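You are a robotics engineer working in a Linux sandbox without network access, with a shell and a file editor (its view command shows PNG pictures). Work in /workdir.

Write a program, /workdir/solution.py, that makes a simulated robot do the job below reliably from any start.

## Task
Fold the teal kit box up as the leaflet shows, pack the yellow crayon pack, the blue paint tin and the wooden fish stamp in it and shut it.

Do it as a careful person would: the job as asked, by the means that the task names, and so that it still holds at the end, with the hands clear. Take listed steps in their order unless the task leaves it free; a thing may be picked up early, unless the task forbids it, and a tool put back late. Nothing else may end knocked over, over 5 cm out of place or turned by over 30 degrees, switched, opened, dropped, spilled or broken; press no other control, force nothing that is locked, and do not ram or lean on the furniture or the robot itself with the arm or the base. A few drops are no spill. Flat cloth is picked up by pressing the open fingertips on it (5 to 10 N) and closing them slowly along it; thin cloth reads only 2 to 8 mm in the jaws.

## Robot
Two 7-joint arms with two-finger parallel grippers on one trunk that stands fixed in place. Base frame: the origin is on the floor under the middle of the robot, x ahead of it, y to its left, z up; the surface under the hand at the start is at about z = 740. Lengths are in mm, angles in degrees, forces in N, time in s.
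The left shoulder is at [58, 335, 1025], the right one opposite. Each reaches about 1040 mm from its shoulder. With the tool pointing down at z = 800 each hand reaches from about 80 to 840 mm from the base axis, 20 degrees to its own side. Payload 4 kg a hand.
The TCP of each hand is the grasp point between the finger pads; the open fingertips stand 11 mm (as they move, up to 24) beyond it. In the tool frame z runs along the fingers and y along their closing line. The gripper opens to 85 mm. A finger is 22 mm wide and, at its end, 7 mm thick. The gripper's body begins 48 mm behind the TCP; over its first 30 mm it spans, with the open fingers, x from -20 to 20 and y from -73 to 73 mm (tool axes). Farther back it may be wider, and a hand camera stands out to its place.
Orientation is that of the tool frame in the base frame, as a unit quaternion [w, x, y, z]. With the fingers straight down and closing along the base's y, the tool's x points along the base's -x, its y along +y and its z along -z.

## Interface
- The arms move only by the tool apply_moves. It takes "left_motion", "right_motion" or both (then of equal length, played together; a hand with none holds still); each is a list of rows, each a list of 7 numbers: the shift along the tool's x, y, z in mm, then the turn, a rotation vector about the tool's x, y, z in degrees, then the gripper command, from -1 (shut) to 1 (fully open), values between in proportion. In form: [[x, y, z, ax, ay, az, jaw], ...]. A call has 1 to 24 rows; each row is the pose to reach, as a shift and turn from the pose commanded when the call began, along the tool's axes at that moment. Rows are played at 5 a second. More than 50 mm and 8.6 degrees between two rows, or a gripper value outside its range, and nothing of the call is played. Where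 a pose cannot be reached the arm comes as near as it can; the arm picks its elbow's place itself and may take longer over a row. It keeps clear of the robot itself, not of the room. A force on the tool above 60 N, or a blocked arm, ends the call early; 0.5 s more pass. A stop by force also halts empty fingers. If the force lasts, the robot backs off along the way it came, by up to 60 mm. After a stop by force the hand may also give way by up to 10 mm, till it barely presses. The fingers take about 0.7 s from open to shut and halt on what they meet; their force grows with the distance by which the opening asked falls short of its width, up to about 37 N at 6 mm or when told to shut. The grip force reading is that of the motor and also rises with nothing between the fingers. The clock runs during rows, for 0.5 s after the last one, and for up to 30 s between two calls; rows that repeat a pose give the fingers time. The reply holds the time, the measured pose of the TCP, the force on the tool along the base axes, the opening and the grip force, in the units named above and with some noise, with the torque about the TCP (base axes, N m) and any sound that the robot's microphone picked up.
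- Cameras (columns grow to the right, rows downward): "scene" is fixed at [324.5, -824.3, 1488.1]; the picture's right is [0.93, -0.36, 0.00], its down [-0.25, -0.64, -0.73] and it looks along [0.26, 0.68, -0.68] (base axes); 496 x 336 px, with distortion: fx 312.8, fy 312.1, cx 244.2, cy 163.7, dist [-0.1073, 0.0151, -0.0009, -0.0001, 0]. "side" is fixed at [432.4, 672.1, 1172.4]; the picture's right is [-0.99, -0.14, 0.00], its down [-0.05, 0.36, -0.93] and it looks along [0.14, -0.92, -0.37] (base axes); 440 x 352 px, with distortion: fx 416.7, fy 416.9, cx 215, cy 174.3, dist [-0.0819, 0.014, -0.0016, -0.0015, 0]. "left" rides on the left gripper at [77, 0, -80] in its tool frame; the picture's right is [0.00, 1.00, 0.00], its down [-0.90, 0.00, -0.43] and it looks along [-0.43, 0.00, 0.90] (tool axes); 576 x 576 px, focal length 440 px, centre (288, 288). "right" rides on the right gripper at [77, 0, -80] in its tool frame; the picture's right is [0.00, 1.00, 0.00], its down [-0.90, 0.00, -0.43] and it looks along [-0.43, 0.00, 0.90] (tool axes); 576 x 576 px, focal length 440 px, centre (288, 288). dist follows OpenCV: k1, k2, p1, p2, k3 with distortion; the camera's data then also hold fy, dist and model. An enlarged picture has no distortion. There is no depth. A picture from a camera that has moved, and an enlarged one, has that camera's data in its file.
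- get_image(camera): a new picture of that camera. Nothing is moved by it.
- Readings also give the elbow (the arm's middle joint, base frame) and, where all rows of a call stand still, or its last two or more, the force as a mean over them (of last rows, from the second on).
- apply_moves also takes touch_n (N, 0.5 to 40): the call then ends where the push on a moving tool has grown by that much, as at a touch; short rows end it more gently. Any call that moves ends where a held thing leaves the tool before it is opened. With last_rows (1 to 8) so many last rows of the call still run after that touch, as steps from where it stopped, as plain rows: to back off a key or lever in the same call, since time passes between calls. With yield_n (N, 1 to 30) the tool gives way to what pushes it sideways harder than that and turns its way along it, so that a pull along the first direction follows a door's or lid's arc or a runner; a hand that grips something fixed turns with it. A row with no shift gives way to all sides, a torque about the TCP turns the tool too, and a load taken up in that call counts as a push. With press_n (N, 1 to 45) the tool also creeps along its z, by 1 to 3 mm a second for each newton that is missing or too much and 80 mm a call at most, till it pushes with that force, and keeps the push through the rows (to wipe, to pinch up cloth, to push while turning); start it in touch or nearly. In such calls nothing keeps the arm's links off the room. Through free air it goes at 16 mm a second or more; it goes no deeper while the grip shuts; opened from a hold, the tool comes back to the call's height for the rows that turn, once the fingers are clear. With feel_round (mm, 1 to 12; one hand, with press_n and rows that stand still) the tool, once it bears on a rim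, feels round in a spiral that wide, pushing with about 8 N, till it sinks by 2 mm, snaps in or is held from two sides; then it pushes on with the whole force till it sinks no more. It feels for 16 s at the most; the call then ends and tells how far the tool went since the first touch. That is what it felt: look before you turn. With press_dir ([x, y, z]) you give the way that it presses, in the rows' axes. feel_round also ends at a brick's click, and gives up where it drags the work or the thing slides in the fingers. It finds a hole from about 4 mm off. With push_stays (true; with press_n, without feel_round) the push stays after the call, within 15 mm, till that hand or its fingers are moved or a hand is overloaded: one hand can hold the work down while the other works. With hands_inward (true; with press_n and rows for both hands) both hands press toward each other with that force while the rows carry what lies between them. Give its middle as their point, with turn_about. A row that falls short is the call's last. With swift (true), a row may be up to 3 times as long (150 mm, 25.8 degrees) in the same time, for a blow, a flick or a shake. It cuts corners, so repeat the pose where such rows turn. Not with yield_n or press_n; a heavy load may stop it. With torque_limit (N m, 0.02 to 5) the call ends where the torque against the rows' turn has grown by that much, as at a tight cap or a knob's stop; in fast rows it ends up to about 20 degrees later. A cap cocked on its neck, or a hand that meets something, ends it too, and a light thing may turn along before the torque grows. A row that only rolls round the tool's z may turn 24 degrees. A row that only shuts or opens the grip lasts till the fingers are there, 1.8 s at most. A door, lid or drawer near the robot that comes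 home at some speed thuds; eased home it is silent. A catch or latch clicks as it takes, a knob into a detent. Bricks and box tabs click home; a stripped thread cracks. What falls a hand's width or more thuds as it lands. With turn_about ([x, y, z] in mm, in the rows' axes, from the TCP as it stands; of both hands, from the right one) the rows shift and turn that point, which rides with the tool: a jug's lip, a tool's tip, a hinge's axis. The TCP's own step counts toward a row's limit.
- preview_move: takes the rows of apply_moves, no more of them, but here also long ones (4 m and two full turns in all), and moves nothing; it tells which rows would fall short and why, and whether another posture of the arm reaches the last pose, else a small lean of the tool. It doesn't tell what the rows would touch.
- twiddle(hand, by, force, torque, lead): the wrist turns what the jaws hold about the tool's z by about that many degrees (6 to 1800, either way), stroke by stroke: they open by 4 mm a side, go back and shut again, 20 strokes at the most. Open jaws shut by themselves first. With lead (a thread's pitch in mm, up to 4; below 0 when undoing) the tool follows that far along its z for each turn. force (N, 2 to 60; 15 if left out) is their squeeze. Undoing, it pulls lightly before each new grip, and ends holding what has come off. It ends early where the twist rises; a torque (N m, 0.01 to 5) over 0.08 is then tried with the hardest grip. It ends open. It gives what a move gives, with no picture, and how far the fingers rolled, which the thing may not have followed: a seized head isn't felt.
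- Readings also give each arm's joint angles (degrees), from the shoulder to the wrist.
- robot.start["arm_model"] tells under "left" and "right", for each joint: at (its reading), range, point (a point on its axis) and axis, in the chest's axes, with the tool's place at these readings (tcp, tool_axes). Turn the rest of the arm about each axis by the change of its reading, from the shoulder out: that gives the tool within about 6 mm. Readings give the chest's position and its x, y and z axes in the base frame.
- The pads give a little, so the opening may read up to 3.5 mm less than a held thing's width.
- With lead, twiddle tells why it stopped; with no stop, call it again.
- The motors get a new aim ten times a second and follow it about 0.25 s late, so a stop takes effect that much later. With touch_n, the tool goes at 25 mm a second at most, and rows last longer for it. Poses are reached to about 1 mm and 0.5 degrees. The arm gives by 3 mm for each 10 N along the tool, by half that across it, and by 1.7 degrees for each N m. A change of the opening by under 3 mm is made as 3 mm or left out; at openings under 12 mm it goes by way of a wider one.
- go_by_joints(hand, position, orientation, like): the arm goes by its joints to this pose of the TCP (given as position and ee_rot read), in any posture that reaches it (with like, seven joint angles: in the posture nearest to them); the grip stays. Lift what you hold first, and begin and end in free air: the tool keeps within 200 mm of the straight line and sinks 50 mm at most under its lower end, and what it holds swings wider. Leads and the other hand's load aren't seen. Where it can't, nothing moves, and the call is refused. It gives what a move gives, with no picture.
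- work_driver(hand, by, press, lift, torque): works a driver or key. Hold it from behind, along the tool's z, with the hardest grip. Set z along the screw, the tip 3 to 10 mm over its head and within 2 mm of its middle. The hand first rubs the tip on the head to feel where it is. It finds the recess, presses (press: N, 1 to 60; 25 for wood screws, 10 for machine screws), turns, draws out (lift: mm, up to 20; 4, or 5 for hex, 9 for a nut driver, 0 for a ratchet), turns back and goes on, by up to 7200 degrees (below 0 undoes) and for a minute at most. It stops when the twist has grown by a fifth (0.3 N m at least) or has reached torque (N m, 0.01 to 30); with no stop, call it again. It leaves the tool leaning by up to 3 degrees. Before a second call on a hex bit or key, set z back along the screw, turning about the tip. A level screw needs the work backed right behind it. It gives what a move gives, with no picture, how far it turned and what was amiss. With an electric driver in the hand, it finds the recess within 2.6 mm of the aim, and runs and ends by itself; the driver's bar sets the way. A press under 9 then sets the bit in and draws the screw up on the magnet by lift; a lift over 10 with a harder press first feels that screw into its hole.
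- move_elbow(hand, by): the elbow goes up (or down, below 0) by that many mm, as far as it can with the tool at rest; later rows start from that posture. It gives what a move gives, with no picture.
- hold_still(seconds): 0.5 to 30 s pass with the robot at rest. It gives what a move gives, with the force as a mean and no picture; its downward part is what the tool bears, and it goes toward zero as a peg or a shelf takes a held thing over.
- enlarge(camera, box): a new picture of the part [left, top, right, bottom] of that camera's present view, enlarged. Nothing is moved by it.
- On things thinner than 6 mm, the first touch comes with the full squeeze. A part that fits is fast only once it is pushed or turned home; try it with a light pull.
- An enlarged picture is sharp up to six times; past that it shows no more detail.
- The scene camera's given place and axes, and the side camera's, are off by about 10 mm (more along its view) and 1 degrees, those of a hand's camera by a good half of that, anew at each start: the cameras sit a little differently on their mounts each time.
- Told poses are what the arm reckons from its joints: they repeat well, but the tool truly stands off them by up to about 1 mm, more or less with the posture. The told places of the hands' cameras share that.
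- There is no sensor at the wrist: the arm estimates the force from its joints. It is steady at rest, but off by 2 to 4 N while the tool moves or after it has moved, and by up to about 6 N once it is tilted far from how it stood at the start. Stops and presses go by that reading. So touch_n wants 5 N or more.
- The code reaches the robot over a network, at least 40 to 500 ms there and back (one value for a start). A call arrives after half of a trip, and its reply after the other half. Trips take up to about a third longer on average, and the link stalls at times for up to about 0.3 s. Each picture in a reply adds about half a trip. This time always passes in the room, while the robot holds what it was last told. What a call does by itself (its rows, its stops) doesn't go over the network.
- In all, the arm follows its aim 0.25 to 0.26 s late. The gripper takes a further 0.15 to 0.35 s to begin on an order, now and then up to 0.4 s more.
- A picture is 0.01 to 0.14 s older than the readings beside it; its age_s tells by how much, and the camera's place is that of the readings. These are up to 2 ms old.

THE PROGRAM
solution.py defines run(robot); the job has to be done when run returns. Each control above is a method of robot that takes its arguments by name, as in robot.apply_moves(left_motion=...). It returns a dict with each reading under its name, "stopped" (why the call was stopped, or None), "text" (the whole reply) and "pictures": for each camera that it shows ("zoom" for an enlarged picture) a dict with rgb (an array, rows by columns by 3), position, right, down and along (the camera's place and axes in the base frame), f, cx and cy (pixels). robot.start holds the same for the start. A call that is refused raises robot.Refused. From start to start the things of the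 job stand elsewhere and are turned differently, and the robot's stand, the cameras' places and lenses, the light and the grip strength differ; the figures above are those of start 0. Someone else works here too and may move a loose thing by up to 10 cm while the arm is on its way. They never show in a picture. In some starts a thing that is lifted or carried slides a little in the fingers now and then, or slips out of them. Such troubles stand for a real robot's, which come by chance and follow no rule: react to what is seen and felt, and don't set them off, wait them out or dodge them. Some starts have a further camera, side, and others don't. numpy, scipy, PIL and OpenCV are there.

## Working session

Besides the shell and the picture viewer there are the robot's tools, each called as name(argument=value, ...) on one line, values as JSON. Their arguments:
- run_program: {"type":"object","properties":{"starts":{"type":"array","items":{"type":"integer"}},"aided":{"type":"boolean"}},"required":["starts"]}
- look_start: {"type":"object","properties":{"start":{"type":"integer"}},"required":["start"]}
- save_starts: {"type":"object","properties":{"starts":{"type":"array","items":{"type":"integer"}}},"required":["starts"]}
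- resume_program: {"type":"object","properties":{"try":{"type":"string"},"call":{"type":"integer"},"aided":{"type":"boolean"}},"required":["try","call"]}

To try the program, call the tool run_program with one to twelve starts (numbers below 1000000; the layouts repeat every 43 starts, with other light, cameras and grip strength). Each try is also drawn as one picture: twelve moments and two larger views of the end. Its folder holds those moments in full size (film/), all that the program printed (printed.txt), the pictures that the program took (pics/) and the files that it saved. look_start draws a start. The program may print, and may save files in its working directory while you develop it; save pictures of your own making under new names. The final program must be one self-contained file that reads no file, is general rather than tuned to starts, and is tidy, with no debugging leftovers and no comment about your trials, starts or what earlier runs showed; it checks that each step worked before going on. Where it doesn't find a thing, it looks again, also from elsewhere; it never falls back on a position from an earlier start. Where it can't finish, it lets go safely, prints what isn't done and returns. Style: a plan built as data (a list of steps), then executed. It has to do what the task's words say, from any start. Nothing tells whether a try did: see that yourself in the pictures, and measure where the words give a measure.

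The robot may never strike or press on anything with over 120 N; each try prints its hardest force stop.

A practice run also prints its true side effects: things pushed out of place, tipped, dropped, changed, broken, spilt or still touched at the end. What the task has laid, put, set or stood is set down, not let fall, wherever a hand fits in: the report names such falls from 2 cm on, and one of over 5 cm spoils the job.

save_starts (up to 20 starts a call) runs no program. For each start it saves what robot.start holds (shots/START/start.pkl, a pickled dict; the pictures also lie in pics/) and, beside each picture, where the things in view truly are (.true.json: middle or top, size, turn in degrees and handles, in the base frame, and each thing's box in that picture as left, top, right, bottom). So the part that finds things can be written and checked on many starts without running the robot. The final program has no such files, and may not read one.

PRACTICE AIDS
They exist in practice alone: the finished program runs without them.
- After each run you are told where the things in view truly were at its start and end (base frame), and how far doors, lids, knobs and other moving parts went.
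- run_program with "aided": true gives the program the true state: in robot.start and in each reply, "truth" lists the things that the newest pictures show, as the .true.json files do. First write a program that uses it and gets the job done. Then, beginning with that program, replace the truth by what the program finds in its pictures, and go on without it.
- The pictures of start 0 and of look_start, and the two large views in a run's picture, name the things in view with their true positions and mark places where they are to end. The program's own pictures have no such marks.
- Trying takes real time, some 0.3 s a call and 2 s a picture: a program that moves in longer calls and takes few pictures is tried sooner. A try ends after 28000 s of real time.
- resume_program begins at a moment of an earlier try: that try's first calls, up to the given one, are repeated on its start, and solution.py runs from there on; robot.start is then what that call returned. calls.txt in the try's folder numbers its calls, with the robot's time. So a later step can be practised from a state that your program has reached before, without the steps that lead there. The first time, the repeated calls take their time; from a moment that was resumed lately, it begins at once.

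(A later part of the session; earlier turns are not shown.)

run_program(starts=[0,1,13,22,20,37], aided=true)

```text
start 0: the program ran to its end; ended at 229 s after 89 calls; force stops 0; side effects: none; picture: runs/045_start0/film.png
truly, at the start (base frame, mm): teal kit box middle [666.0, -200.0, 741.0], turned 168.0 degrees; yellow crayon pack middle [717.0, 111.0, 757.0], turned -96.0 degrees; teal kit box inside top [666.0, -202.0, 743.0], turned 168.0 degrees; blue paint tin middle [632.0, 120.0, 757.0], turned -96.0 degrees; wooden fish stamp middle [550.0, 129.0, 758.0], turned -96.0 degrees; teal kit box right back ear middle [525.0, -296.0, 741.0], turned to 0.0 degrees (shut 90.0, open 0.0); teal kit box right side middle [551.0, -176.0, 741.0], turned to 0.0 degrees (shut 90.0, open 0.0); teal kit box right lid wing middle [510.0, -417.0, 741.0], turned to 0.0 degrees (shut 90.0, open 0.0); teal kit box back wall middle [641.0, -321.0, 741.0], turned to -0.0 degrees (shut 90.0, open 0.0); goods board middle [632.0, 120.0, 744.0], turned -96.0 degrees; teal kit box right front ear middle [576.0, -56.0, 741.0], turned to -0.0 degrees (shut 90.0, open 0.0); teal kit box lid middle [616.0, -436.0, 741.0], turned to 0.0 degrees (shut 90.0, open 0.0); teal kit box front wall middle [692.0, -80.0, 741.0], turned to -0.0 degrees (shut 90.0, open 0.0); teal kit box left back ear middle [756.0, -345.0, 741.0], turned to 0.0 degrees (shut 90.0, open 0.0); teal kit box wall top middle [698.0, -51.0, 741.0], turned to -0.0 degrees (shut 90.0, open 0.0); teal kit box left side middle [782.0, -225.0, 741.0], turned to 0.0 degrees (shut 90.0, open 0.0)
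truly, at the end (base frame, mm): teal kit box middle [685.0, -203.0, 741.0], turned 170.0 degrees; yellow crayon pack middle [717.0, 111.0, 757.0], turned -96.0 degrees; teal kit box inside top [684.0, -205.0, 743.0], turned 170.0 degrees; blue paint tin middle [632.0, 120.0, 757.0], turned -96.0 degrees; wooden fish stamp middle [550.0, 129.0, 758.0], turned -96.0 degrees; goods board middle [632.0, 120.0, 744.0], turned -96.0 degrees; teal kit box inner wall middle [716.0, -23.0, 742.0], turned to -0.0 degrees (shut 90.0, open 0.0); teal kit box front wall middle [706.0, -82.0, 742.0], turned to 0.1 degrees (shut 90.0, open 0.0); teal kit box right front ear middle [589.0, -62.0, 742.0], turned to 0.2 degrees (shut 90.0, open 0.0); teal kit box wall top middle [711.0, -52.0, 742.0], turned to -0.0 degrees (shut 90.0, open 0.0); teal kit box right side middle [568.0, -183.0, 742.0], turned to 0.0 degrees (shut 90.0, open 0.0); teal kit box left side middle [801.0, -223.0, 742.0], turned to 0.2 degrees (shut 90.0, open 0.0); teal kit box left front ear middle [822.0, -103.0, 742.0], turned to 0.2 degrees (shut 90.0, open 0.0); teal kit box back wall middle [663.0, -325.0, 741.0], turned to 0.0 degrees (shut 90.0, open 0.0); teal kit box leaflet middle [942.0, -226.0, 873.0], turned -99.0 degrees; teal kit box right back ear middle [547.0, -304.0, 742.0], turned to 0.2 degrees (shut 90.0, open 0.0)
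truly, parts that move: teal kit box right back ear turns from 90 (shut) to 0 (open) degrees: 0 at the start, 0 to 0.2 on the way, 0.2 at the end; teal kit box right side turns from 90 (shut) to 0 (open) degrees: 0 at the start, 0 to 0.1 on the way, 0 at the end; teal kit box right lid wing turns from 90 (shut) to 0 (open) degrees: 0 at the start, 0 to 0 on the way, 0 at the end; teal kit box back wall turns from 90 (shut) to 0 (open) degrees: -0 at the start, -0 to -0 on the way, 0 at the end; teal kit box right front ear turns from 90 (shut) to 0 (open) degrees: -0 at the start, -0 to 0.2 on the way, 0.2 at the end; teal kit box lid turns from 90 (shut) to 0 (open) degrees: 0 at the start, 0 to 0 on the way, -0 at the end; teal kit box front wall turns from 90 (shut) to 0 (open) degrees: -0 at the start, -0 to 0.3 on the way, 0.1 at the end; teal kit box left back ear turns from 90 (shut) to 0 (open) degrees: 0 at the start, 0 to 0.3 on the way, 0.2 at the end
[9] t=12 find the blank x1 ok | share 0.97 [ 667.5 -200.9  -11.8] err[ 1.7 -0.5] 0.2 est:  |  box[-1.7  0.5] -0.2
[89] t=228 fold the near side up x4 FAILED | share 0.95 [ 685.6 -203.8   -9.7] err[ 0.8 -0.7] 0.3 est: nS=-0 |  box[-0.8  0.7] -0.3

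start 1: the program ran to its end; ended at 206 s after 89 calls; force stops 0; side effects: none; picture: runs/045_start1/film.png
truly, at the start (base frame, mm): teal kit box middle [589.0, -253.0, 741.0], turned -166.0 degrees; yellow crayon pack middle [706.0, 66.0, 757.0], turned -93.0 degrees; teal kit box inside top [589.0, -255.0, 743.0], turned -166.0 degrees; blue paint tin middle [621.0, 70.0, 757.0], turned -93.0 degrees; wooden fish stamp middle [539.0, 74.0, 758.0], turned -93.0 degrees; teal kit box right side middle [474.0, -282.0, 741.0], turned to -0.0 degrees (shut 90.0, open 0.0); teal kit box right front ear middle [445.0, -163.0, 741.0], turned to -0.0 degrees (shut 90.0, open 0.0); teal kit box front wall middle [559.0, -134.0, 741.0], turned to -0.0 degrees (shut 90.0, open 0.0); teal kit box right back ear middle [504.0, -401.0, 741.0], turned to 0.0 degrees (shut 90.0, open 0.0); teal kit box wall top middle [552.0, -105.0, 741.0], turned to -0.0 degrees (shut 90.0, open 0.0); teal kit box back wall middle [619.0, -373.0, 741.0], turned to -0.0 degrees (shut 90.0, open 0.0); teal kit box inner wall middle [545.0, -76.0, 741.0], turned to -0.0 degrees (shut 90.0, open 0.0); teal kit box left side middle [704.0, -225.0, 741.0], turned to 0.0 degrees (shut 90.0, open 0.0); teal kit box left front ear middle [674.0, -106.0, 741.0], turned to -0.0 degrees (shut 90.0, open 0.0); goods board middle [621.0, 70.0, 744.0], turned -93.0 degrees; teal kit box left back ear middle [733.0, -343.0, 741.0], turned to 0.0 degrees (shut 90.0, open 0.0)
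truly, at the end (base frame, mm): teal kit box middle [613.0, -251.0, 741.0], turned -164.0 degrees; yellow crayon pack middle [706.0, 66.0, 757.0], turned -93.0 degrees; teal kit box inside top [614.0, -253.0, 743.0], turned -164.0 degrees; blue paint tin middle [621.0, 70.0, 757.0], turned -93.0 degrees; wooden fish stamp middle [539.0, 74.0, 758.0], turned -93.0 degrees; goods board middle [621.0, 70.0, 744.0], turned -93.0 degrees; teal kit box inner wall middle [562.0, -76.0, 742.0], turned to 0.0 degrees (shut 90.0, open 0.0); teal kit box wall top middle [571.0, -104.0, 742.0], turned to 0.0 degrees (shut 90.0, open 0.0); teal kit box front wall middle [579.0, -133.0, 742.0], turned to 0.3 degrees (shut 90.0, open 0.0); teal kit box left side middle [727.0, -218.0, 742.0], turned to 0.3 degrees (shut 90.0, open 0.0); teal kit box left front ear middle [693.0, -101.0, 742.0], turned to 0.3 degrees (shut 90.0, open 0.0); teal kit box right side middle [500.0, -284.0, 742.0], turned to 0.0 degrees (shut 90.0, open 0.0); teal kit box right front ear middle [466.0, -167.0, 742.0], turned to 0.1 degrees (shut 90.0, open 0.0); teal kit box back wall middle [648.0, -370.0, 742.0], turned to 0.0 degrees (shut 90.0, open 0.0); teal kit box left back ear middle [761.0, -336.0, 742.0], turned to 0.2 degrees (shut 90.0, open 0.0); teal kit box right back ear middle [534.0, -402.0, 742.0], turned to 0.3 degrees (shut 90.0, open 0.0)
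truly, parts that move: teal kit box right side turns from 90 (shut) to 0 (open) degrees: -0 at the start, -0 to -0 on the way, 0 at the end; teal kit box right front ear turns from 90 (shut) to 0 (open) degrees: -0 at the start, -0 to 0.1 on the way, 0.1 at the end; teal kit box front wall turns from 90 (shut) to 0 (open) degrees: -0 at the start, -0 to 0.3 on the way, 0.3 at the end; teal kit box right back ear turns from 90 (shut) to 0 (open) degrees: 0 at the start, 0 to 0.3 on the way, 0.3 at the end; teal kit box wall top turns from 90 (shut) to 0 (open) degrees: -0 at the start, -0 to -0 on the way, 0 at the end; teal kit box back wall turns from 90 (shut) to 0 (open) degrees: -0 at the start, -0 to 0.1 on the way, 0 at the end; teal kit box inner wall turns from 90 (shut) to 0 (open) degrees: -0 at the start, -0 to -0 on the way, 0 at the end; teal kit box left side turns from 90 (shut) to 0 (open) degrees: 0 at the start, 0 to 0.3 on the way, 0.3 at the end
[9] t=9 find the blank x1 ok | share 0.95 [ 590.4 -253.9   14.3] err[ 1.1 -1.2] 0.3 est:  |  box[-1.1  1.2] -0.3
[89] t=205 fold the near side up x4 FAILED | share 0.79 [ 614.6 -252.2   16.4] err[ 1.2 -1.6] 0.4 est: nS=51 |  box[-1.2  1.6] -0.4

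start 13: the program ran to its end; ended at 200 s after 89 calls; force stops 0; side effects: none; picture: runs/045_start13/film.png
truly, at the start (base frame, mm): teal kit box middle [559.0, -250.0, 741.0], turned -167.0 degrees; yellow crayon pack middle [622.0, 91.0, 757.0], turned -73.0 degrees; teal kit box inside top [560.0, -252.0, 743.0], turned -167.0 degrees; blue paint tin middle [540.0, 65.0, 757.0], turned -73.0 degrees; wooden fish stamp middle [461.0, 41.0, 758.0], turned -73.0 degrees; teal kit box right side middle [444.0, -276.0, 741.0], turned to 0.0 degrees (shut 90.0, open 0.0); teal kit box right front ear middle [417.0, -156.0, 741.0], turned to -0.0 degrees (shut 90.0, open 0.0); teal kit box front wall middle [532.0, -130.0, 741.0], turned to -0.0 degrees (shut 90.0, open 0.0); teal kit box right back ear middle [471.0, -395.0, 741.0], turned to 0.0 degrees (shut 90.0, open 0.0); teal kit box wall top middle [526.0, -101.0, 741.0], turned to -0.0 degrees (shut 90.0, open 0.0); teal kit box back wall middle [586.0, -370.0, 741.0], turned to -0.0 degrees (shut 90.0, open 0.0); teal kit box inner wall middle [519.0, -72.0, 741.0], turned to -0.0 degrees (shut 90.0, open 0.0); teal kit box left side middle [675.0, -224.0, 741.0], turned to 0.0 degrees (shut 90.0, open 0.0); teal kit box left front ear middle [648.0, -105.0, 741.0], turned to -0.0 degrees (shut 90.0, open 0.0); goods board middle [540.0, 65.0, 744.0], turned -73.0 degrees; teal kit box left back ear middle [701.0, -344.0, 741.0], turned to 0.0 degrees (shut 90.0, open 0.0)
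truly, at the end (base frame, mm): teal kit box middle [580.0, -250.0, 741.0], turned -167.0 degrees; yellow crayon pack middle [622.0, 91.0, 757.0], turned -73.0 degrees; teal kit box inside top [580.0, -252.0, 743.0], turned -167.0 degrees; blue paint tin middle [540.0, 65.0, 757.0], turned -73.0 degrees; wooden fish stamp middle [461.0, 41.0, 758.0], turned -73.0 degrees; goods board middle [540.0, 65.0, 744.0], turned -73.0 degrees; teal kit box inner wall middle [539.0, -72.0, 742.0], turned to -0.0 degrees (shut 90.0, open 0.0); teal kit box wall top middle [546.0, -101.0, 742.0], turned to -0.0 degrees (shut 90.0, open 0.0); teal kit box front wall middle [552.0, -130.0, 742.0], turned to 0.1 degrees (shut 90.0, open 0.0); teal kit box left side middle [695.0, -224.0, 742.0], turned to 0.3 degrees (shut 90.0, open 0.0); teal kit box left front ear middle [668.0, -105.0, 742.0], turned to 0.2 degrees (shut 90.0, open 0.0); teal kit box right side middle [464.0, -276.0, 742.0], turned to 0.0 degrees (shut 90.0, open 0.0); teal kit box right front ear middle [438.0, -157.0, 742.0], turned to 0.1 degrees (shut 90.0, open 0.0); teal kit box back wall middle [607.0, -371.0, 741.0], turned to 0.0 degrees (shut 90.0, open 0.0); teal kit box left back ear middle [722.0, -344.0, 742.0], turned to 0.1 degrees (shut 90.0, open 0.0); teal kit box leaflet middle [856.0, -269.0, 873.0], turned -89.0 degrees
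truly, parts that move: teal kit box right side turns from 90 (shut) to 0 (open) degrees: 0 at the start, 0 to 0.1 on the way, 0 at the end; teal kit box right front ear turns from 90 (shut) to 0 (open) degrees: -0 at the start, -0 to 0.1 on the way, 0.1 at the end; teal kit box front wall turns from 90 (shut) to 0 (open) degrees: -0 at the start, -0 to 0.1 on the way, 0.1 at the end; teal kit box right back ear turns from 90 (shut) to 0 (open) degrees: 0 at the start, 0 to 0.2 on the way, 0.2 at the end; teal kit box wall top turns from 90 (shut) to 0 (open) degrees: -0 at the start, -0 to -0 on the way, -0 at the end; teal kit box back wall turns from 90 (shut) to 0 (open) degrees: -0 at the start, -0 to -0 on the way, 0 at the end; teal kit box inner wall turns from 90 (shut) to 0 (open) degrees: -0 at the start, -0 to -0 on the way, -0 at the end; teal kit box left side turns from 90 (shut) to 0 (open) degrees: 0 at the start, 0 to 0.3 on the way, 0.3 at the end
[9] t=8 find the blank x1 ok | share 0.94 [ 560.  -251.1   12.7] err[ 0.8 -1.3] -0.3 est:  |  box[-0.8  1.3] 0.3
[89] t=199 fold the near side up x4 FAILED | share 0.93 [ 580.3 -251.    12.7] err[ 0.1 -1.1] -0.3 est: nS=0 |  box[-0.1  1.1] 0.3

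start 22: the program ran to its end; ended at 203 s after 81 calls; force stops 0; side effects: none; picture: runs/045_start22/film.png
truly, at the start (base frame, mm): teal kit box middle [602.0, -109.0, 741.0], turned 148.0 degrees; yellow crayon pack middle [680.0, 230.0, 757.0], turned -82.0 degrees; teal kit box inside top [601.0, -110.0, 743.0], turned 148.0 degrees; blue paint tin middle [596.0, 217.0, 757.0], turned -82.0 degrees; wooden fish stamp middle [513.0, 205.0, 758.0], turned -82.0 degrees; teal kit box right back ear middle [436.0, -149.0, 741.0], turned to 0.0 degrees (shut 90.0, open 0.0); goods board middle [596.0, 217.0, 744.0], turned -82.0 degrees; teal kit box right side middle [502.0, -45.0, 741.0], turned to 0.0 degrees (shut 90.0, open 0.0); teal kit box back wall middle [536.0, -213.0, 741.0], turned to -0.0 degrees (shut 90.0, open 0.0); teal kit box right lid wing middle [379.0, -258.0, 741.0], turned to 0.0 degrees (shut 90.0, open 0.0); teal kit box lid middle [473.0, -312.0, 741.0], turned to -0.0 degrees (shut 90.0, open 0.0); teal kit box right front ear middle [567.0, 58.0, 741.0], turned to -0.0 degrees (shut 90.0, open 0.0); teal kit box left back ear middle [636.0, -275.0, 741.0], turned to 0.0 degrees (shut 90.0, open 0.0); teal kit box left lid wing middle [562.0, -373.0, 741.0], turned to 0.0 degrees (shut 90.0, open 0.0); teal kit box lid flap middle [412.0, -408.0, 741.0], turned to 0.0 degrees (shut 90.0, open 0.0); teal kit box left side middle [701.0, -172.0, 741.0], turned to -0.0 degrees (shut 90.0, open 0.0)
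truly, at the end (base frame, mm): teal kit box middle [603.0, -109.0, 741.0], turned 148.0 degrees; yellow crayon pack middle [680.0, 230.0, 757.0], turned -82.0 degrees; teal kit box inside top [602.0, -111.0, 743.0], turned 148.0 degrees; blue paint tin middle [596.0, 217.0, 757.0], turned -82.0 degrees; wooden fish stamp middle [513.0, 205.0, 758.0], turned -82.0 degrees; teal kit box right front ear middle [573.0, 46.0, 769.0], turned to -38.6 degrees (shut 90.0, open 0.0); teal kit box right side middle [527.0, -62.0, 768.0], turned to 94.4 degrees (shut 90.0, open 0.0); teal kit box wall top middle [684.0, 21.0, 742.0], turned to -0.0 degrees (shut 90.0, open 0.0); teal kit box inner wall middle [699.0, 46.0, 742.0], turned to -0.0 degrees (shut 90.0, open 0.0); goods board middle [596.0, 217.0, 744.0], turned -82.0 degrees; teal kit box front wall middle [668.0, -4.0, 742.0], turned to 0.0 degrees (shut 90.0, open 0.0); teal kit box right back ear middle [451.0, -151.0, 769.0], turned to -38.6 degrees (shut 90.0, open 0.0); teal kit box left front ear middle [768.0, -67.0, 742.0], turned to 0.0 degrees (shut 90.0, open 0.0); teal kit box back wall middle [539.0, -214.0, 741.0], turned to 0.0 degrees (shut 90.0, open 0.0); teal kit box left side middle [704.0, -171.0, 742.0], turned to 0.1 degrees (shut 90.0, open 0.0); teal kit box right lid wing middle [383.0, -261.0, 742.0], turned to 0.0 degrees (shut 90.0, open 0.0)
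truly, parts that move: teal kit box right back ear turns from 90 (shut) to 0 (open) degrees: 0 at the start, -68.8 to 0 on the way, -38.6 at the end; teal kit box right side turns from 90 (shut) to 0 (open) degrees: 0 at the start, 0 to 157.9 on the way, 94.4 at the end; teal kit box back wall turns from 90 (shut) to 0 (open) degrees: -0 at the start, -0 to 0.1 on the way, 0 at the end; teal kit box right lid wing turns from 90 (shut) to 0 (open) degrees: 0 at the start, 0 to 0 on the way, 0 at the end; teal kit box lid turns from 90 (shut) to 0 (open) degrees: -0 at the start, -0 to -0 on the way, -0 at the end; teal kit box right front ear turns from 90 (shut) to 0 (open) degrees: -0 at the start, -68.8 to -0 on the way, -38.6 at the end; teal kit box left back ear turns from 90 (shut) to 0 (open) degrees: 0 at the start, 0 to 0.1 on the way, 0.1 at the end; teal kit box left lid wing turns from 90 (shut) to 0 (open) degrees: 0 at the start, 0 to 0 on the way, 0 at the end
[9] t=11 find the blank x1 ok | share 0.93 [ 601.4 -109.8  -32.3] err[-0.1 -0.9] -0.3 est:  |  box[0.1 0.9] 0.3
    [27] 63 stand_up:768>look:598>stand:587>approach:484  l:[-120.3  159.8  194.5] F[2.  7.4 1.2] g85 r:[-169.2   57.1  225.5] F[-3.3  4.1  3. ] g85  box[2.3 1.2] 0.3 TEXT['stopped in row 7 (right hand): the arm was blocked; the commanded pose is now the measured one']
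fold the near side up, checking: the move was stopped: stopped in row 7 (right hand): the arm was blocked; the commanded pose is now the measured one
    [45] 111 stand_up:768>look:598>stand:587>approach:484  l:[-124.2  161.6  189.7] F[ 5.4  8.9 -4. ] g83 r:[-156.3   52.5  225.1] F[11.  -8.6  3. ] g85  box[2.3 1.2] 0.3 TEXT['stopped in row 7 (right hand): the arm was blocked; the commanded pose is now the measured one']
fold the near side up, checking: the move was stopped: stopped in row 7 (right hand): the arm was blocked; the commanded pose is now the measured one
    [63] 157 stand_up:768>look:598>stand:587>approach:484  l:[-117.4  160.3  190.9] F[2.5 8.4 1.2] g85 r:[-161.6   55.4  227.9] F[1.1 1.2 4.5] g85  box[2.3 1.2] 0.3 TEXT['stopped in row 7 (right hand): the arm was blocked; the commanded pose is now the measured one']
fold the near side up, checking: the move was stopped: stopped in row 7 (right hand): the arm was blocked; the commanded pose is now the measured one
    [81] 203 stand_up:768>look:598>stand:587>approach:484  l:[-119.7  159.1  195.6] F[-3.7  9.7  5.6] g85 r:[-145.7   46.1  222.6] F[ 1.9 -5.8  4.5] g85  box[0.9 1.5] 0.3 TEXT['stopped in row 7 (right hand): the arm was blocked; the commanded pose is now the measured one']
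fold the near side up, checking: the move was stopped: stopped in row 7 (right hand): the arm was blocked; the commanded pose is now the measured one
[81] t=203 fold the near side up x4 FAILED | share 0.77 [ 603.7 -111.1  -31.6] err[ 0.3 -1.1] 0.4 est:  | nBE=-39 nS=94 nFE=-39 box[0.9 1.5] 0.3

start 20: the program ran to its end; ended at 192 s after 89 calls; force stops 0; side effects: none; picture: runs/045_start20/film.png
truly, at the start (base frame, mm): teal kit box middle [644.0, -91.0, 741.0], turned -180.0 degrees; yellow crayon pack middle [729.0, 226.0, 757.0], turned -90.0 degrees; teal kit box inside top [644.0, -93.0, 743.0], turned -180.0 degrees; blue paint tin middle [644.0, 226.0, 757.0], turned -90.0 degrees; wooden fish stamp middle [561.0, 226.0, 758.0], turned -90.0 degrees; teal kit box right back ear middle [526.0, -213.0, 741.0], turned to 0.0 degrees (shut 90.0, open 0.0); teal kit box right side middle [526.0, -91.0, 741.0], turned to 0.0 degrees (shut 90.0, open 0.0); teal kit box back wall middle [644.0, -214.0, 741.0], turned to -0.0 degrees (shut 90.0, open 0.0); teal kit box right lid wing middle [536.0, -336.0, 741.0], turned to 0.0 degrees (shut 90.0, open 0.0); goods board middle [644.0, 226.0, 744.0], turned -90.0 degrees; teal kit box lid middle [644.0, -332.0, 741.0], turned to 0.0 degrees (shut 90.0, open 0.0); teal kit box right front ear middle [526.0, 32.0, 741.0], turned to -0.0 degrees (shut 90.0, open 0.0); teal kit box inner wall middle [644.0, 92.0, 741.0], turned to -0.0 degrees (shut 90.0, open 0.0); teal kit box wall top middle [644.0, 62.0, 741.0], turned to -0.0 degrees (shut 90.0, open 0.0); teal kit box front wall middle [644.0, 32.0, 741.0], turned to -0.0 degrees (shut 90.0, open 0.0); teal kit box left back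 ear middle [762.0, -213.0, 741.0], turned to 0.0 degrees (shut 90.0, open 0.0)
truly, at the end (base frame, mm): teal kit box middle [662.0, -92.0, 741.0], turned -178.0 degrees; yellow crayon pack middle [729.0, 226.0, 757.0], turned -90.0 degrees; teal kit box inside top [662.0, -94.0, 743.0], turned -178.0 degrees; blue paint tin middle [644.0, 226.0, 757.0], turned -90.0 degrees; wooden fish stamp middle [561.0, 226.0, 758.0], turned -90.0 degrees; goods board middle [644.0, 226.0, 744.0], turned -90.0 degrees; teal kit box inner wall middle [656.0, 90.0, 742.0], turned to -0.0 degrees (shut 90.0, open 0.0); teal kit box front wall middle [658.0, 31.0, 742.0], turned to 0.6 degrees (shut 90.0, open 0.0); teal kit box wall top middle [657.0, 61.0, 742.0], turned to -0.0 degrees (shut 90.0, open 0.0); teal kit box right side middle [544.0, -96.0, 742.0], turned to 0.0 degrees (shut 90.0, open 0.0); teal kit box right front ear middle [540.0, 26.0, 742.0], turned to 0.0 degrees (shut 90.0, open 0.0); teal kit box left side middle [780.0, -88.0, 742.0], turned to 0.3 degrees (shut 90.0, open 0.0); teal kit box left front ear middle [776.0, 34.0, 742.0], turned to 0.2 degrees (shut 90.0, open 0.0); teal kit box back wall middle [667.0, -215.0, 741.0], turned to 0.0 degrees (shut 90.0, open 0.0); teal kit box right back ear middle [549.0, -219.0, 742.0], turned to 0.1 degrees (shut 90.0, open 0.0); teal kit box left back ear middle [785.0, -211.0, 742.0], turned to 0.1 degrees (shut 90.0, open 0.0)
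truly, parts that move: teal kit box right back ear turns from 90 (shut) to 0 (open) degrees: 0 at the start, 0 to 0.1 on the way, 0.1 at the end; teal kit box right side turns from 90 (shut) to 0 (open) degrees: 0 at the start, 0 to 0 on the way, 0 at the end; teal kit box back wall turns from 90 (shut) to 0 (open) degrees: -0 at the start, -0 to -0 on the way, 0 at the end; teal kit box right lid wing turns from 90 (shut) to 0 (open) degrees: 0 at the start, 0 to 0 on the way, 0 at the end; teal kit box lid turns from 90 (shut) to 0 (open) degrees: 0 at the start, 0 to 0 on the way, -0 at the end; teal kit box right front ear turns from 90 (shut) to 0 (open) degrees: -0 at the start, -0 to -0 on the way, 0 at the end; teal kit box inner wall turns from 90 (shut) to 0 (open) degrees: -0 at the start, -0 to -0 on the way, -0 at the end; teal kit box wall top turns from 90 (shut) to 0 (open) degrees: -0 at the start, -0 to -0 on the way, -0 at the end
[9] t=9 find the blank x1 ok | share 0.95 [644.9 -90.5  -0.2] err[0.9 0.5] -0.2 est:  |  box[-0.9 -0.5] 0.2
[89] t=192 fold the near side up x4 FAILED | share 0.92 [663.5 -91.9   1.8] err[1.5 0. ] -0.2 est: nS=-1 |  box[-1.5 -0. ] 0.2

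start 37: the program ran to its end; ended at 193 s after 89 calls; force stops 0; side effects: none; picture: runs/045_start37/film.png
truly, at the start (base frame, mm): teal kit box middle [645.0, -107.0, 741.0], turned 174.0 degrees; yellow crayon pack middle [761.0, 280.0, 757.0], turned -83.0 degrees; teal kit box inside top [645.0, -109.0, 743.0], turned 174.0 degrees; blue paint tin middle [677.0, 270.0, 757.0], turned -83.0 degrees; wooden fish stamp middle [594.0, 260.0, 758.0], turned -83.0 degrees; teal kit box right side middle [528.0, -95.0, 741.0], turned to 0.0 degrees (shut 90.0, open 0.0); teal kit box right back ear middle [515.0, -217.0, 741.0], turned to 0.0 degrees (shut 90.0, open 0.0); teal kit box right front ear middle [541.0, 27.0, 741.0], turned to -0.0 degrees (shut 90.0, open 0.0); goods board middle [677.0, 270.0, 744.0], turned -83.0 degrees; teal kit box back wall middle [632.0, -230.0, 741.0], turned to -0.0 degrees (shut 90.0, open 0.0); teal kit box right lid wing middle [512.0, -339.0, 741.0], turned to 0.0 degrees (shut 90.0, open 0.0); teal kit box front wall middle [658.0, 15.0, 741.0], turned to -0.0 degrees (shut 90.0, open 0.0); teal kit box inner wall middle [664.0, 74.0, 741.0], turned to -0.0 degrees (shut 90.0, open 0.0); teal kit box wall top middle [661.0, 45.0, 741.0], turned to -0.0 degrees (shut 90.0, open 0.0); teal kit box lid middle [619.0, -347.0, 741.0], turned to 0.0 degrees (shut 90.0, open 0.0)
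truly, at the end (base frame, mm): teal kit box middle [663.0, -110.0, 741.0], turned 176.0 degrees; yellow crayon pack middle [761.0, 280.0, 757.0], turned -83.0 degrees; teal kit box inside top [663.0, -112.0, 743.0], turned 176.0 degrees; blue paint tin middle [677.0, 270.0, 757.0], turned -83.0 degrees; wooden fish stamp middle [594.0, 260.0, 758.0], turned -83.0 degrees; goods board middle [677.0, 270.0, 744.0], turned -83.0 degrees; teal kit box inner wall middle [675.0, 72.0, 742.0], turned to -0.0 degrees (shut 90.0, open 0.0); teal kit box front wall middle [671.0, 13.0, 742.0], turned to 0.3 degrees (shut 90.0, open 0.0); teal kit box wall top middle [673.0, 43.0, 742.0], turned to -0.0 degrees (shut 90.0, open 0.0); teal kit box right front ear middle [553.0, 20.0, 742.0], turned to 0.0 degrees (shut 90.0, open 0.0); teal kit box right side middle [545.0, -102.0, 742.0], turned to 0.0 degrees (shut 90.0, open 0.0); teal kit box left side middle [781.0, -118.0, 742.0], turned to 0.2 degrees (shut 90.0, open 0.0); teal kit box left front ear middle [789.0, 4.0, 742.0], turned to 0.2 degrees (shut 90.0, open 0.0); teal kit box back wall middle [654.0, -233.0, 742.0], turned to 0.0 degrees (shut 90.0, open 0.0); teal kit box right back ear middle [537.0, -224.0, 742.0], turned to 0.1 degrees (shut 90.0, open 0.0); teal kit box left back ear middle [772.0, -240.0, 742.0], turned to 0.2 degrees (shut 90.0, open 0.0)
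truly, parts that move: teal kit box right side turns from 90 (shut) to 0 (open) degrees: 0 at the start, 0 to 0.1 on the way, 0 at the end; teal kit box right back ear turns from 90 (shut) to 0 (open) degrees: 0 at the start, 0 to 0.1 on the way, 0.1 at the end; teal kit box right front ear turns from 90 (shut) to 0 (open) degrees: -0 at the start, -0 to -0 on the way, 0 at the end; teal kit box back wall turns from 90 (shut) to 0 (open) degrees: -0 at the start, -0 to 0.1 on the way, 0 at the end; teal kit box right lid wing turns from 90 (shut) to 0 (open) degrees: 0 at the start, 0 to 0 on the way, 0 at the end; teal kit box front wall turns from 90 (shut) to 0 (open) degrees: -0 at the start, -0 to 0.3 on the way, 0.3 at the end; teal kit box inner wall turns from 90 (shut) to 0 (open) degrees: -0 at the start, -0 to -0 on the way, -0 at the end; teal kit box wall top turns from 90 (shut) to 0 (open) degrees: -0 at the start, -0 to -0 on the way, -0 at the end
[9] t=8 find the blank x1 ok | share 0.93 [ 645.9 -108.8   -6. ] err[ 1.1 -1.7] 0.0 est:  |  box[-1.1  1.7] -0.0
[89] t=193 fold the near side up x4 FAILED | share 0.94 [ 663.4 -111.3   -3.9] err[ 0.5 -1.3] 0.1 est: nS=1 |  box[-0.5  1.3] -0.1
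```

```bash
cd /workdir; sed -n '/near side up #1/,/near side up #2/p' runs/045_start20/moves.txt | cut -c1-200 | head -22; echo; sed -n '/near side up #1/,/near side up #2/p' runs/045_start22/moves.txt | cut -c1-200 | head -24; echo;  sed -n '/near side up #1/,/slide/p' runs/043_start0/moves.txt | cut -c1-200 | head -18
```

```text
== fold the near side up #1
[10] 15 fold:752>hold:559>stand:587>approach:484  l:[ 23.8  30.  119.6] F[-1.6 -1.5  0.5] g0 r:[ -59.  -293.4  208.8] F[ 1.7 -1.7  1.2] g85  box[-0.9 -0.5] 0.2
[11] 16 fold:752>hold:560>descend:550  l:[25.8 30.  50.6] F[-1.8 -0.8 -0.1] g0  box[-0.9 -0.5] 0.2
[12] 18 fold:752>hold:560>descend:552  l:[24.4 29.8 13.5] F[-2.3 -1.   0.5] g0  box[-0.9 -0.5] 0.2
[13] 20 fold:752>hold:562  l:[26.1 29.2  3.8] F[-8.4  4.1 20. ] g0  box[ 0.1 -1.5] 0.2
[14] 21 fold:752>hold:566  l:[26.  29.2  3.7] F[-3.8  0.3 22.5] g0  box[ 0.1 -1.5] 0.2
[15] 22 fold:752>hold:566  l:[26.1 29.2  3.7] F[-3.3  0.6 24.5] g0  box[ 0.1 -1.5] 0.2
[16] 22 fold:752>hold:567>view:590 pic right
   fit 1 share 0.94 [645.7 -91.3  -0.1] err[0.7 0.7] -0.1 
[17] 26 fold:754>bend:734>butt:709>descend:550  r:[-162.6   -1.4   65.9] F[1.8 1.1 0.7] g0  box[ 0.1 -1.5] 0.2
[18] 30 fold:754>bend:734>butt:709>descend:552  r:[-162.4   -0.3    6.7] F[1. 3. 3.] g0  box[ 0.1 -1.5] 0.2
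[19] 31 fold:754>bend:734>butt:710  r:[-162.6   -0.1    0.5] F[-1.3 -1.4 10.9] g0  box[ 0.1 -1.5] 0.2
[20] 33 fold:754>bend:734>butt:713  r:[-154.4    1.7    0.3] F[-16.4  -2.2  14.9] g0  box[ 1.1 -0.5] 0.2
[21] 37 fold:754>bend:735  r:[-138.2    0.9   52.1] F[2.5 1.1 0. ] g0  box[ 3.1 -0.5] 0.2
[22] 40 fold:754>bend:739  r:[-162.4    0.4    2.6] F[2.3 0.2 1.5] g0  box[ 3.1 -0.5] 0.2
[23] 44 fold:754>bend:741  r:[-62.7  -0.   13.8] F[0.7 0.2 2.1] g0  box[ 4.1 -0.5] 1.2
[24] 48 fold:754>bend:742>wait:501  l:[28.9 30.3  3.5] F[-0.3  0.3 23.5] g0 r:[-62.7  -0.2  14.1] F[0.7 0.2 2.1] g0  box[ 4.1 -0.5] 1.2
[25] 52 fold:754>bend:744  r:[-129.5    0.7   85.3] F[ 1.6 -0.5 -0.4] g0  box[ 4.1 -0.5] 1.2
[26] 54 stand_up:768>look:596>clear:582>approach:484  l:[ 26.9  40.5 149.4] F[-2.3 -0.  -0.5] g0 r:[-129.7    1.3  146.3] F[1.7 1.5 0.5] g0  box[ 4.1 -0.5] 1.2
[27] 57 stand_up:768>look:598>stand:587>approach:484  l:[-59.4 295.7 210. ] F[-0.6  0.8  0.4] g85 r:[ -0.   53.3 248.2] F[-1.5  0.4  0.1] g85  box[ 4.1 -0.5] 1.2
[28] 57 stand_up:768>look:599>view:590 pic right
[29] 57 stand_up:768>look:599>view:590 pic left

== fold the near side up #1
[10] 18 fold:752>hold:559>stand:587>approach:484  l:[  4.4  38.4 119.8] F[ 0.5 -0.5  1.4] g0 r:[ 106.4 -281.2  210. ] F[0.8 0.2 1.1] g85  box[0.1 0.9] 0.3
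[11] 20 fold:752>hold:560>descend:550  l:[25.  30.  49.7] F[0.8 0.2 2.6] g0  box[0.1 0.9] 0.3
[12] 22 fold:752>hold:560>descend:552  l:[25.4 29.9 14.1] F[0.  0.9 1.9] g0  box[0.1 0.9] 0.3
[13] 24 fold:752>hold:562  l:[25.8 29.3  3.9] F[-6.2  1.8 18.7] g0  box[0.1 0.9] 0.3
[14] 25 fold:752>hold:566  l:[25.8 29.3  4. ] F[-0.2  0.5 22.1] g0  box[0.1 0.9] 0.3
[15] 26 fold:752>hold:566  l:[25.8 29.2  3.9] F[-1.7  1.  26.9] g0  box[0.1 0.9] 0.3
[16] 26 fold:752>hold:567>view:590 pic right
   fit 1 share 0.91 [ 601.6 -110.2  -32.3] err[ 0.3 -1.2] -0.3 
[17] 30 fold:754>bend:734>butt:709>descend:550  r:[-162.5    1.5   65.8] F[ 1.2  1.3 -0.4] g0  box[0.1 0.9] 0.3
[18] 34 fold:754>bend:734>butt:709>descend:552  r:[-160.1   -1.5    7.1] F[-1.5 -0.7  0.2] g0  box[0.1 0.9] 0.3
[19] 36 fold:754>bend:734>butt:710  r:[-159.9   -0.9   -0.1] F[-0.9 -2.8  6.3] g0  box[0.1 0.9] 0.3
[20] 38 fold:754>bend:734>butt:713  r:[-155.1    0.1    0.1] F[-15.5  -2.8  10.3] g0  box[0.1 0.9] 0.3
[21] 42 fold:754>bend:735  r:[-136.8   -1.3   51.3] F[1.1 0.1 1.9] g0 nS=18 box[2.3 1.2] 0.3
[22] 45 fold:754>bend:739  r:[-160.6   -1.6    2.3] F[0.2 1.7 0.7] g0  box[2.3 1.2] 0.3
[23] 50 fold:754>bend:741  r:[-66.1  -0.8  25.4] F[-8.1 -6.8 21.8] g0 nBE=-22 nS=146 nFE=-22 box[2.3 1.2] 0.3
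[24] 54 fold:754>bend:742>wait:501  l:[28.5 29.5  3.7] F[ 3.   0.6 24.9] g0 r:[-62.   -0.6  18.8] F[-1.6 -2.   9.8] g0 nBE=-64 nS=157 nFE=-64 box[2.3 1.2] 0.3
[25] 58 fold:754>bend:744  r:[-127.9   -1.4   84.8] F[0.2 1.1 0.7] g0 nBE=-32 nS=89 nFE=-32 box[2.3 1.2] 0.3
[26] 60 stand_up:768>look:596>clear:582>approach:484  l:[ 27.5  39.3 149. ] F[0.2 1.1 0.5] g0 r:[-126.6   -2.4  145.4] F[-1.3  1.2  1.6] g0  box[2.3 1.2] 0.3
[27] 63 stand_up:768>look:598>stand:587>approach:484  l:[-120.3  159.8  194.5] F[2.  7.4 1.2] g85 r:[-169.2   57.1  225.5] F[-3.3  4.1  3. ] g85  box[2.3 1.2] 0.3 TEXT['stopped in row 7 (right hand): 
== fold the near side up #2

== fold the near side up #1
[10] 18 fold:711>hold:556>stand:577  r:[ -58.4 -296.6  210.3] F[ 1.4 -2.2  1.5] g85  box[-1.3  0.6] -0.1
[11] 20 fold:711>hold:557>press:543>descend:529  l:[24.6 19.2 90. ] F[-0.3  1.7  1.1] g0  box[-1.3  0.6] -0.1
[12] 24 fold:711>hold:557>press:543>descend:531  l:[24.3 19.5 13.3] F[-1.8  2.1  2.3] g0  box[-1.3  0.6] -0.1
[13] 26 fold:711>hold:557>press:544  l:[24.4 20.1 12.8] F[-2.3  1.4  2.2] g0  box[-1.3  0.6] -0.1
[14] 28 fold:711>hold:557>press:546  l:[25.7 19.8  5.3] F[-6.1  4.7 19. ] g0  box[-0.1 -0.2] -0.1
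[15] 30 fold:711>hold:557>press:551  l:[25.7 19.8  5.2] F[-6.1  3.6 26.7] g0  box[-0.1 -0.2] -0.1
[16] 32 fold:711>hold:557>press:551  l:[25.8 19.8  5.3] F[-5.1  2.3 30.9] g0  box[-0.1 -0.2] -0.1
[17] 33 fold:711>hold:557>press:551  l:[25.8 19.8  5.3] F[-4.4  2.4 33.7] g0  box[-0.1 -0.2] -0.1
[18] 35 fold:711>hold:557>press:551  l:[25.8 19.8  5.3] F[-3.   1.6 34.5] g0  box[-0.1 -0.2] -0.1
[19] 35 fold:711>hold:558>view:582 pic right
   fit 1 share 0.95 [ 667.6 -201.5  -11.9] err[ 0.7 -0.4] 0.1 
[20] 39 fold:714>feel_table:536>descend:529  r:[-161.9   -0.    89. ] F[ 0.3 -1.1  1.2] g0  box[-0.1 -0.2] -0.1
[21] 44 fold:714>feel_table:536>descend:531  r:[-162.6   -0.8    8.2] F[ 0.3 -0.6  2.1] g0  box[-0.1 -0.2] -0.1
[22] 46 fold:714>feel_table:537  r:[-161.2   -0.2   -0.3] F[-0.2 -1.2  6.9] g0  box[-0.1 -0.2] -0.1
[23] 49 fold:716  l:[26.2 20.   5.1] F[ 6.8 -3.7 30.9] g0 r:[-155.3   -0.6    0.1] F[-14.8  -2.3   8.4] g0  box[-0.1 -0.2] -0.1
[24] 53 fold:718  r:[-138.    -0.5   39.8] F[-15.5  -3.9  13.6] g0 nS=48 box[-0.1 -0.2] -0.1
[25] 55 fold:719  l:[26.3 20.1  5. ] F[-4.   1.1 33.6] g0 r:[-138.3    0.5   51.2] F[-0.8  0.   1.1] g0 nS=21 box[-0.1 -0.2] -0.1
```

```bash
cd /workdir; for s in 22 13 33; do echo $s; grep -n "bend:71[57]\|bend:721\|== " runs/044_start$s/moves.txt | cut -c1-190 | head -14; done; for s in 0 1 13 37; do echo $s; grep "butt:71[03]\|bend:735" runs/045_start$s/moves.txt | cut -c1-170 | head -6; done; grep -n "def pry\|def lift\|def side" -A14 dev/st.py | head -60
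```

```text
22
1:== find the blank #1
12:== fold the near side up #1
23:[19] 34 fold:736>bend:715  l:[25.7 20.2  5.2] F[13.6 -2.  32.2] g0 r:[-155.8    1.3   -0.1] F[-13.1  -2.1   9.7] g0  box[-0.1  0.5] -0.1
24:[20] 39 fold:736>bend:717  l:[25.6 20.2  5. ] F[-1.3  0.5 35.8] g0 r:[-137.7   -0.2   51.3] F[ 0.4  0.6 -0.2] g0  box[-0.1  0.5] -0.1
25:[21] 42 fold:736>bend:721  r:[-161.5    0.5    3. ] F[ 0.7 -1.1  2.2] g0  box[-0.1  0.5] -0.1
34:== fold the near side up #2
45:[38] 81 fold:736>bend:715  l:[26.  19.2  5.3] F[12.1 -0.5 30.8] g0 r:[-156.1    1.3   -0. ] F[-13.4  -0.2   9.2] g0  box[-1.   0.8] -0.3
46:[39] 87 fold:736>bend:717  l:[25.8 19.2  5.2] F[-0.9  0.  34.9] g0 r:[-138.9    0.    51.1] F[ 1.   0.7 -0.8] g0  box[-1.   0.8] -0.3
47:[40] 89 fold:736>bend:721  r:[-162.3   -0.2    1.4] F[-0.3  0.4  0.5] g0  box[-1.   0.8] -0.3
56:== fold the near side up #3
67:[57] 128 fold:736>bend:715  l:[26.  20.9  5.2] F[10.8 -1.  32.1] g0 r:[-156.7    1.4    0.3] F[-13.8  -3.9   8.7] g0  box[-1.4  1.6] -0.4
68:[58] 132 fold:736>bend:717  l:[25.9 20.9  5.1] F[-1.1  0.6 35.1] g0 r:[-137.7    0.5   52.4] F[ 0.9  0.9 -0.3] g0 nS=22 box[-1.4  1.6] -0.4
69:[59] 135 fold:736>bend:721  r:[-162.1    0.4    2.8] F[-1.1 -0.1 -0.3] g0  box[-1.4  1.6] -0.4
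78:== slide the blank within reach #1
13
1:== find the blank #1
12:== fold the near side up #1
23:[19] 30 fold:736>bend:715  l:[27.  18.4  6.1] F[ 4.3 -0.7 26.7] g0 r:[-155.5   -0.5   -0. ] F[-22.5   2.5  15.1] g0  box[ 0.6 -1.1] 0.3
24:[20] 33 fold:736>bend:717  l:[29.8 18.5  7.2] F[-0.5  2.5 -1.2] g1 r:[-146.4   -1.1   24.3] F[ 0.3  0.7 -0.4] g0 nS=7 box[ 3.7 -0.7] 0.3 TEXT['stopped in row 12 (left hand): the force on 
30:== fold the near side up #2
42:[35] 61 fold:736>bend:715  l:[26.  18.2  6.2] F[ 3.3 -0.3 29.7] g0 r:[-155.4    0.2    0.1] F[-23.1   1.1  12.6] g0  box[-0.1 -0.6] 0.2
43:[36] 65 fold:736>bend:717  l:[26.1 18.2  6.1] F[-1.3  1.9 31.6] g0 r:[-138.1   -0.3   51.5] F[-0.6  1.7 -1.1] g0 nS=26 box[-0.1 -0.6] 0.2
44:[37] 68 fold:736>bend:721  r:[-162.2    0.6    1.5] F[0.3 2.1 0. ] g0  box[-0.1 -0.6] 0.2
53:== slide the blank within reach #1
33
1:== find the blank #1
12:== fold the near side up #1
23:[19] 37 fold:736>bend:715  l:[26.2 19.3  5.3] F[ 7.7 -0.6 29.1] g0 r:[-155.    -0.1    0.4] F[-15.5   0.2  14.6] g0  box[0.4 0.5] -0.0
24:[20] 42 fold:736>bend:717  l:[26.4 19.4  5.2] F[-0.7  2.2 31.4] g0 r:[-139.     0.2   51.4] F[-0.8 -1.6  0.4] g0 nS=19 box[0.4 0.5] -0.0
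25:[21] 45 fold:736>bend:721  r:[-162.8   -0.2    1.6] F[ 0.3 -0.9  1. ] g0  box[0.4 0.5] -0.0
34:== slide the blank within reach #1
0
[19] 39 fold:754>bend:734>butt:710  r:[-161.7   -0.3   -0.1] F[ 0.3 -1.6  9.1] g0  box[ 0.5 -0. ] -0.2
[20] 41 fold:754>bend:734>butt:713  r:[-154.3    0.5   -0.1] F[-16.9  -2.   13.6] g0  box[ 0.7 -1. ] -0.2
[21] 46 fold:754>bend:735  r:[-137.5   -0.8   51.2] F[-0.8 -2.1  1.6] g0  box[ 3.6 -0.4] -0.2
[39] 93 fold:754>bend:734>butt:710  r:[-162.3    0.3   -0.1] F[-2.  -0.9  8.5] g0  box[-0.  -0.3] 0.3
[40] 96 fold:754>bend:734>butt:713  r:[-154.1    1.    -0. ] F[-15.9  -2.   12.4] g0  box[2.  0.1] 0.3
[41] 101 fold:754>bend:735  r:[-138.1   -0.1   51.3] F[ 0.4 -1.1  1.4] g0  box[2.9 0.3] 0.3
1
[19] 32 fold:754>bend:734>butt:710  r:[-162.2   -0.1   -3.4] F[ 0.8 -0.4  0.7] g0  box[-0.4 -0. ] -0.3
[20] 35 fold:754>bend:734>butt:713  r:[-150.    -1.1    1.2] F[-8.9 -0.9  6. ] g0  box[ 4.7 -0.3] -0.3
[21] 39 fold:754>bend:735  r:[-137.9   -0.2   51.4] F[2.3 0.  1.1] g0  box[ 4.7 -0.3] -0.3
[39] 81 fold:754>bend:734>butt:710  r:[-162.5    0.7   -0. ] F[-0.8 -0.5  6.4] g0  box[-0.3 -1. ] -0.6
[40] 83 fold:754>bend:734>butt:713  r:[-154.7    0.6    0.6] F[-18.9   0.1  14.4] g0  box[ 0.6 -1.2] -0.6
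[41] 88 fold:754>bend:735  r:[-138.5    0.6   51.4] F[0.4 0.4 0.8] g0  box[ 3.8 -1. ] 0.4
13
[19] 30 fold:754>bend:734>butt:710  r:[-161.8   -0.8    0.1] F[-0.7  0.3 11.1] g0  box[-0.   0.1] 0.3
[20] 32 fold:754>bend:734>butt:713  r:[-154.7   -0.8   -0. ] F[-19.2   0.2  15.3] g0  box[ 1.  -0.1] 0.3
[21] 36 fold:754>bend:735  r:[-137.7   -0.7   51.4] F[-0.3  1.2 -1.9] g0  box[4.1 0.2] 0.3
[39] 78 fold:754>bend:734>butt:710  r:[-161.1   -0.2   -0.1] F[-0.7  1.6 10.8] g0  box[ 0.5 -0.2] 0.2
[40] 80 fold:754>bend:734>butt:713  r:[-154.7   -0.3    0.1] F[-20.8   0.9  15.2] g0  box[ 1.5 -0.4] 0.2
[41] 84 fold:754>bend:735  r:[-138.2   -0.    51.1] F[ 0.   2.3 -2.4] g0  box[ 4.7 -0.1] 0.2
37
[19] 30 fold:754>bend:734>butt:710  r:[-161.9   -0.2    0.6] F[-1.8 -3.2 11.6] g0  box[0.  0.8] -0.0
[20] 32 fold:754>bend:734>butt:713  r:[-154.7    1.9    0.6] F[-15.9  -3.1  13.3] g0  box[0.  0.8] -0.0
[21] 37 fold:754>bend:735  r:[-138.6    0.1   51.1] F[ 0.3 -1.  -0.8] g0  box[3.1 0.1] -0.0
[39] 75 fold:754>bend:734>butt:710  r:[-162.6   -0.1    0.6] F[-1.9 -1.4  8.1] g0  box[-0.   0.5] -0.6
[40] 76 fold:754>bend:734>butt:713  r:[-154.5    1.8    0.6] F[-17.2  -2.5  11.7] g0  box[0.9 1.6] -0.6
[41] 81 fold:754>bend:735  r:[-138.7   -0.1   52.4] F[ 0.4 -0.4 -0.2] g0  box[2.9 0.8] 0.4
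35:    def lift(s,h,dz=90):
36-        up=s.last[h+'_position'][2]-s.p[h][2]
37-        p=np.array(s.last[h+'_position']); s.way(h,[(p+Z*3,)],step=6); s.way(h,[(p+Z*dz,)])
38-def edge(H,o,L,a,side=-1.5):
39-    return np.asarray(H,float)+L*(cosd(a)*o+sind(a)*Z)+side*(cosd(a)*Z-sind(a)*o)
40-def arc_pt(H,o,L,a,d=12,over=0):
41-    if a<=90:
42-        p=edge(H,o,L-over*np.interp(a,(40,80),(1,0)),a)-d*Z; p[2]=max(p[2],1.5); return p
43-    return edge(H,o,L-d,a)
44-
45-def table(A,h,T,p,loc):
46-    A.way(h,[(*T(p+Z*90),),T(p+Z*8)]); A.way(h,[T(p-Z*3),(None,),(None,)],step=4)
47-    return A.tip(h,loc)[2]
48-def crease(A,H,o,L,hold,R,loc,top,h='right',g='left',Rh=None,over=9,pre=5,force=35,first=50,back=60):
49-    H=np.array(H,float)
--
70:def sides(A):
71-    crease(A,(91.5,-15,1.5),X,53.5,(-15,5),lean(),(11,0,23.8),176)
72-    crease(A,(-91.5,-15,1.5),-X,53.5,(25,5),lean(),(-11,0,23.8),176)
73-def ear(A,sx,sy,h,R,top=140,r=42,z=8):
74-    """closed fingers round the ear's hinge"""
75-    Hh=np.array([91.5*sx,93.2*sy,0])
76-    def at(e):
77-        d=np.array([-sx*sind(e),sy*cosd(e),0]); n=np.array([sx*cosd(e),sy*sind(e),0])
78-        return A.T(Hh+d*r+n*(1.5+11*abs(n[0])+7.5*abs(n[1]))+Z*np.interp(e,(20,100),(z,z+14)),R,(0,0,23.8))
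79-    a=at(-70)
80-    A.way(h,[(a[0]+Z*85,a[1],-1),a])
81-    for e0,e1 in((-70,90),(90,top)):
82-        A.way(h,[at(e) for e in np.linspace(e0,e1,int((e1-e0)/8))[1:]]+[(None,)]); A.say(f'ear {e1}',h)
83-    A.way(h,[at(e) for e in np.linspace(top,50,8)[1:]]+[(at(50)[0]+Z*75,)]); A.say('ear rel')
84-def ears(A):
```

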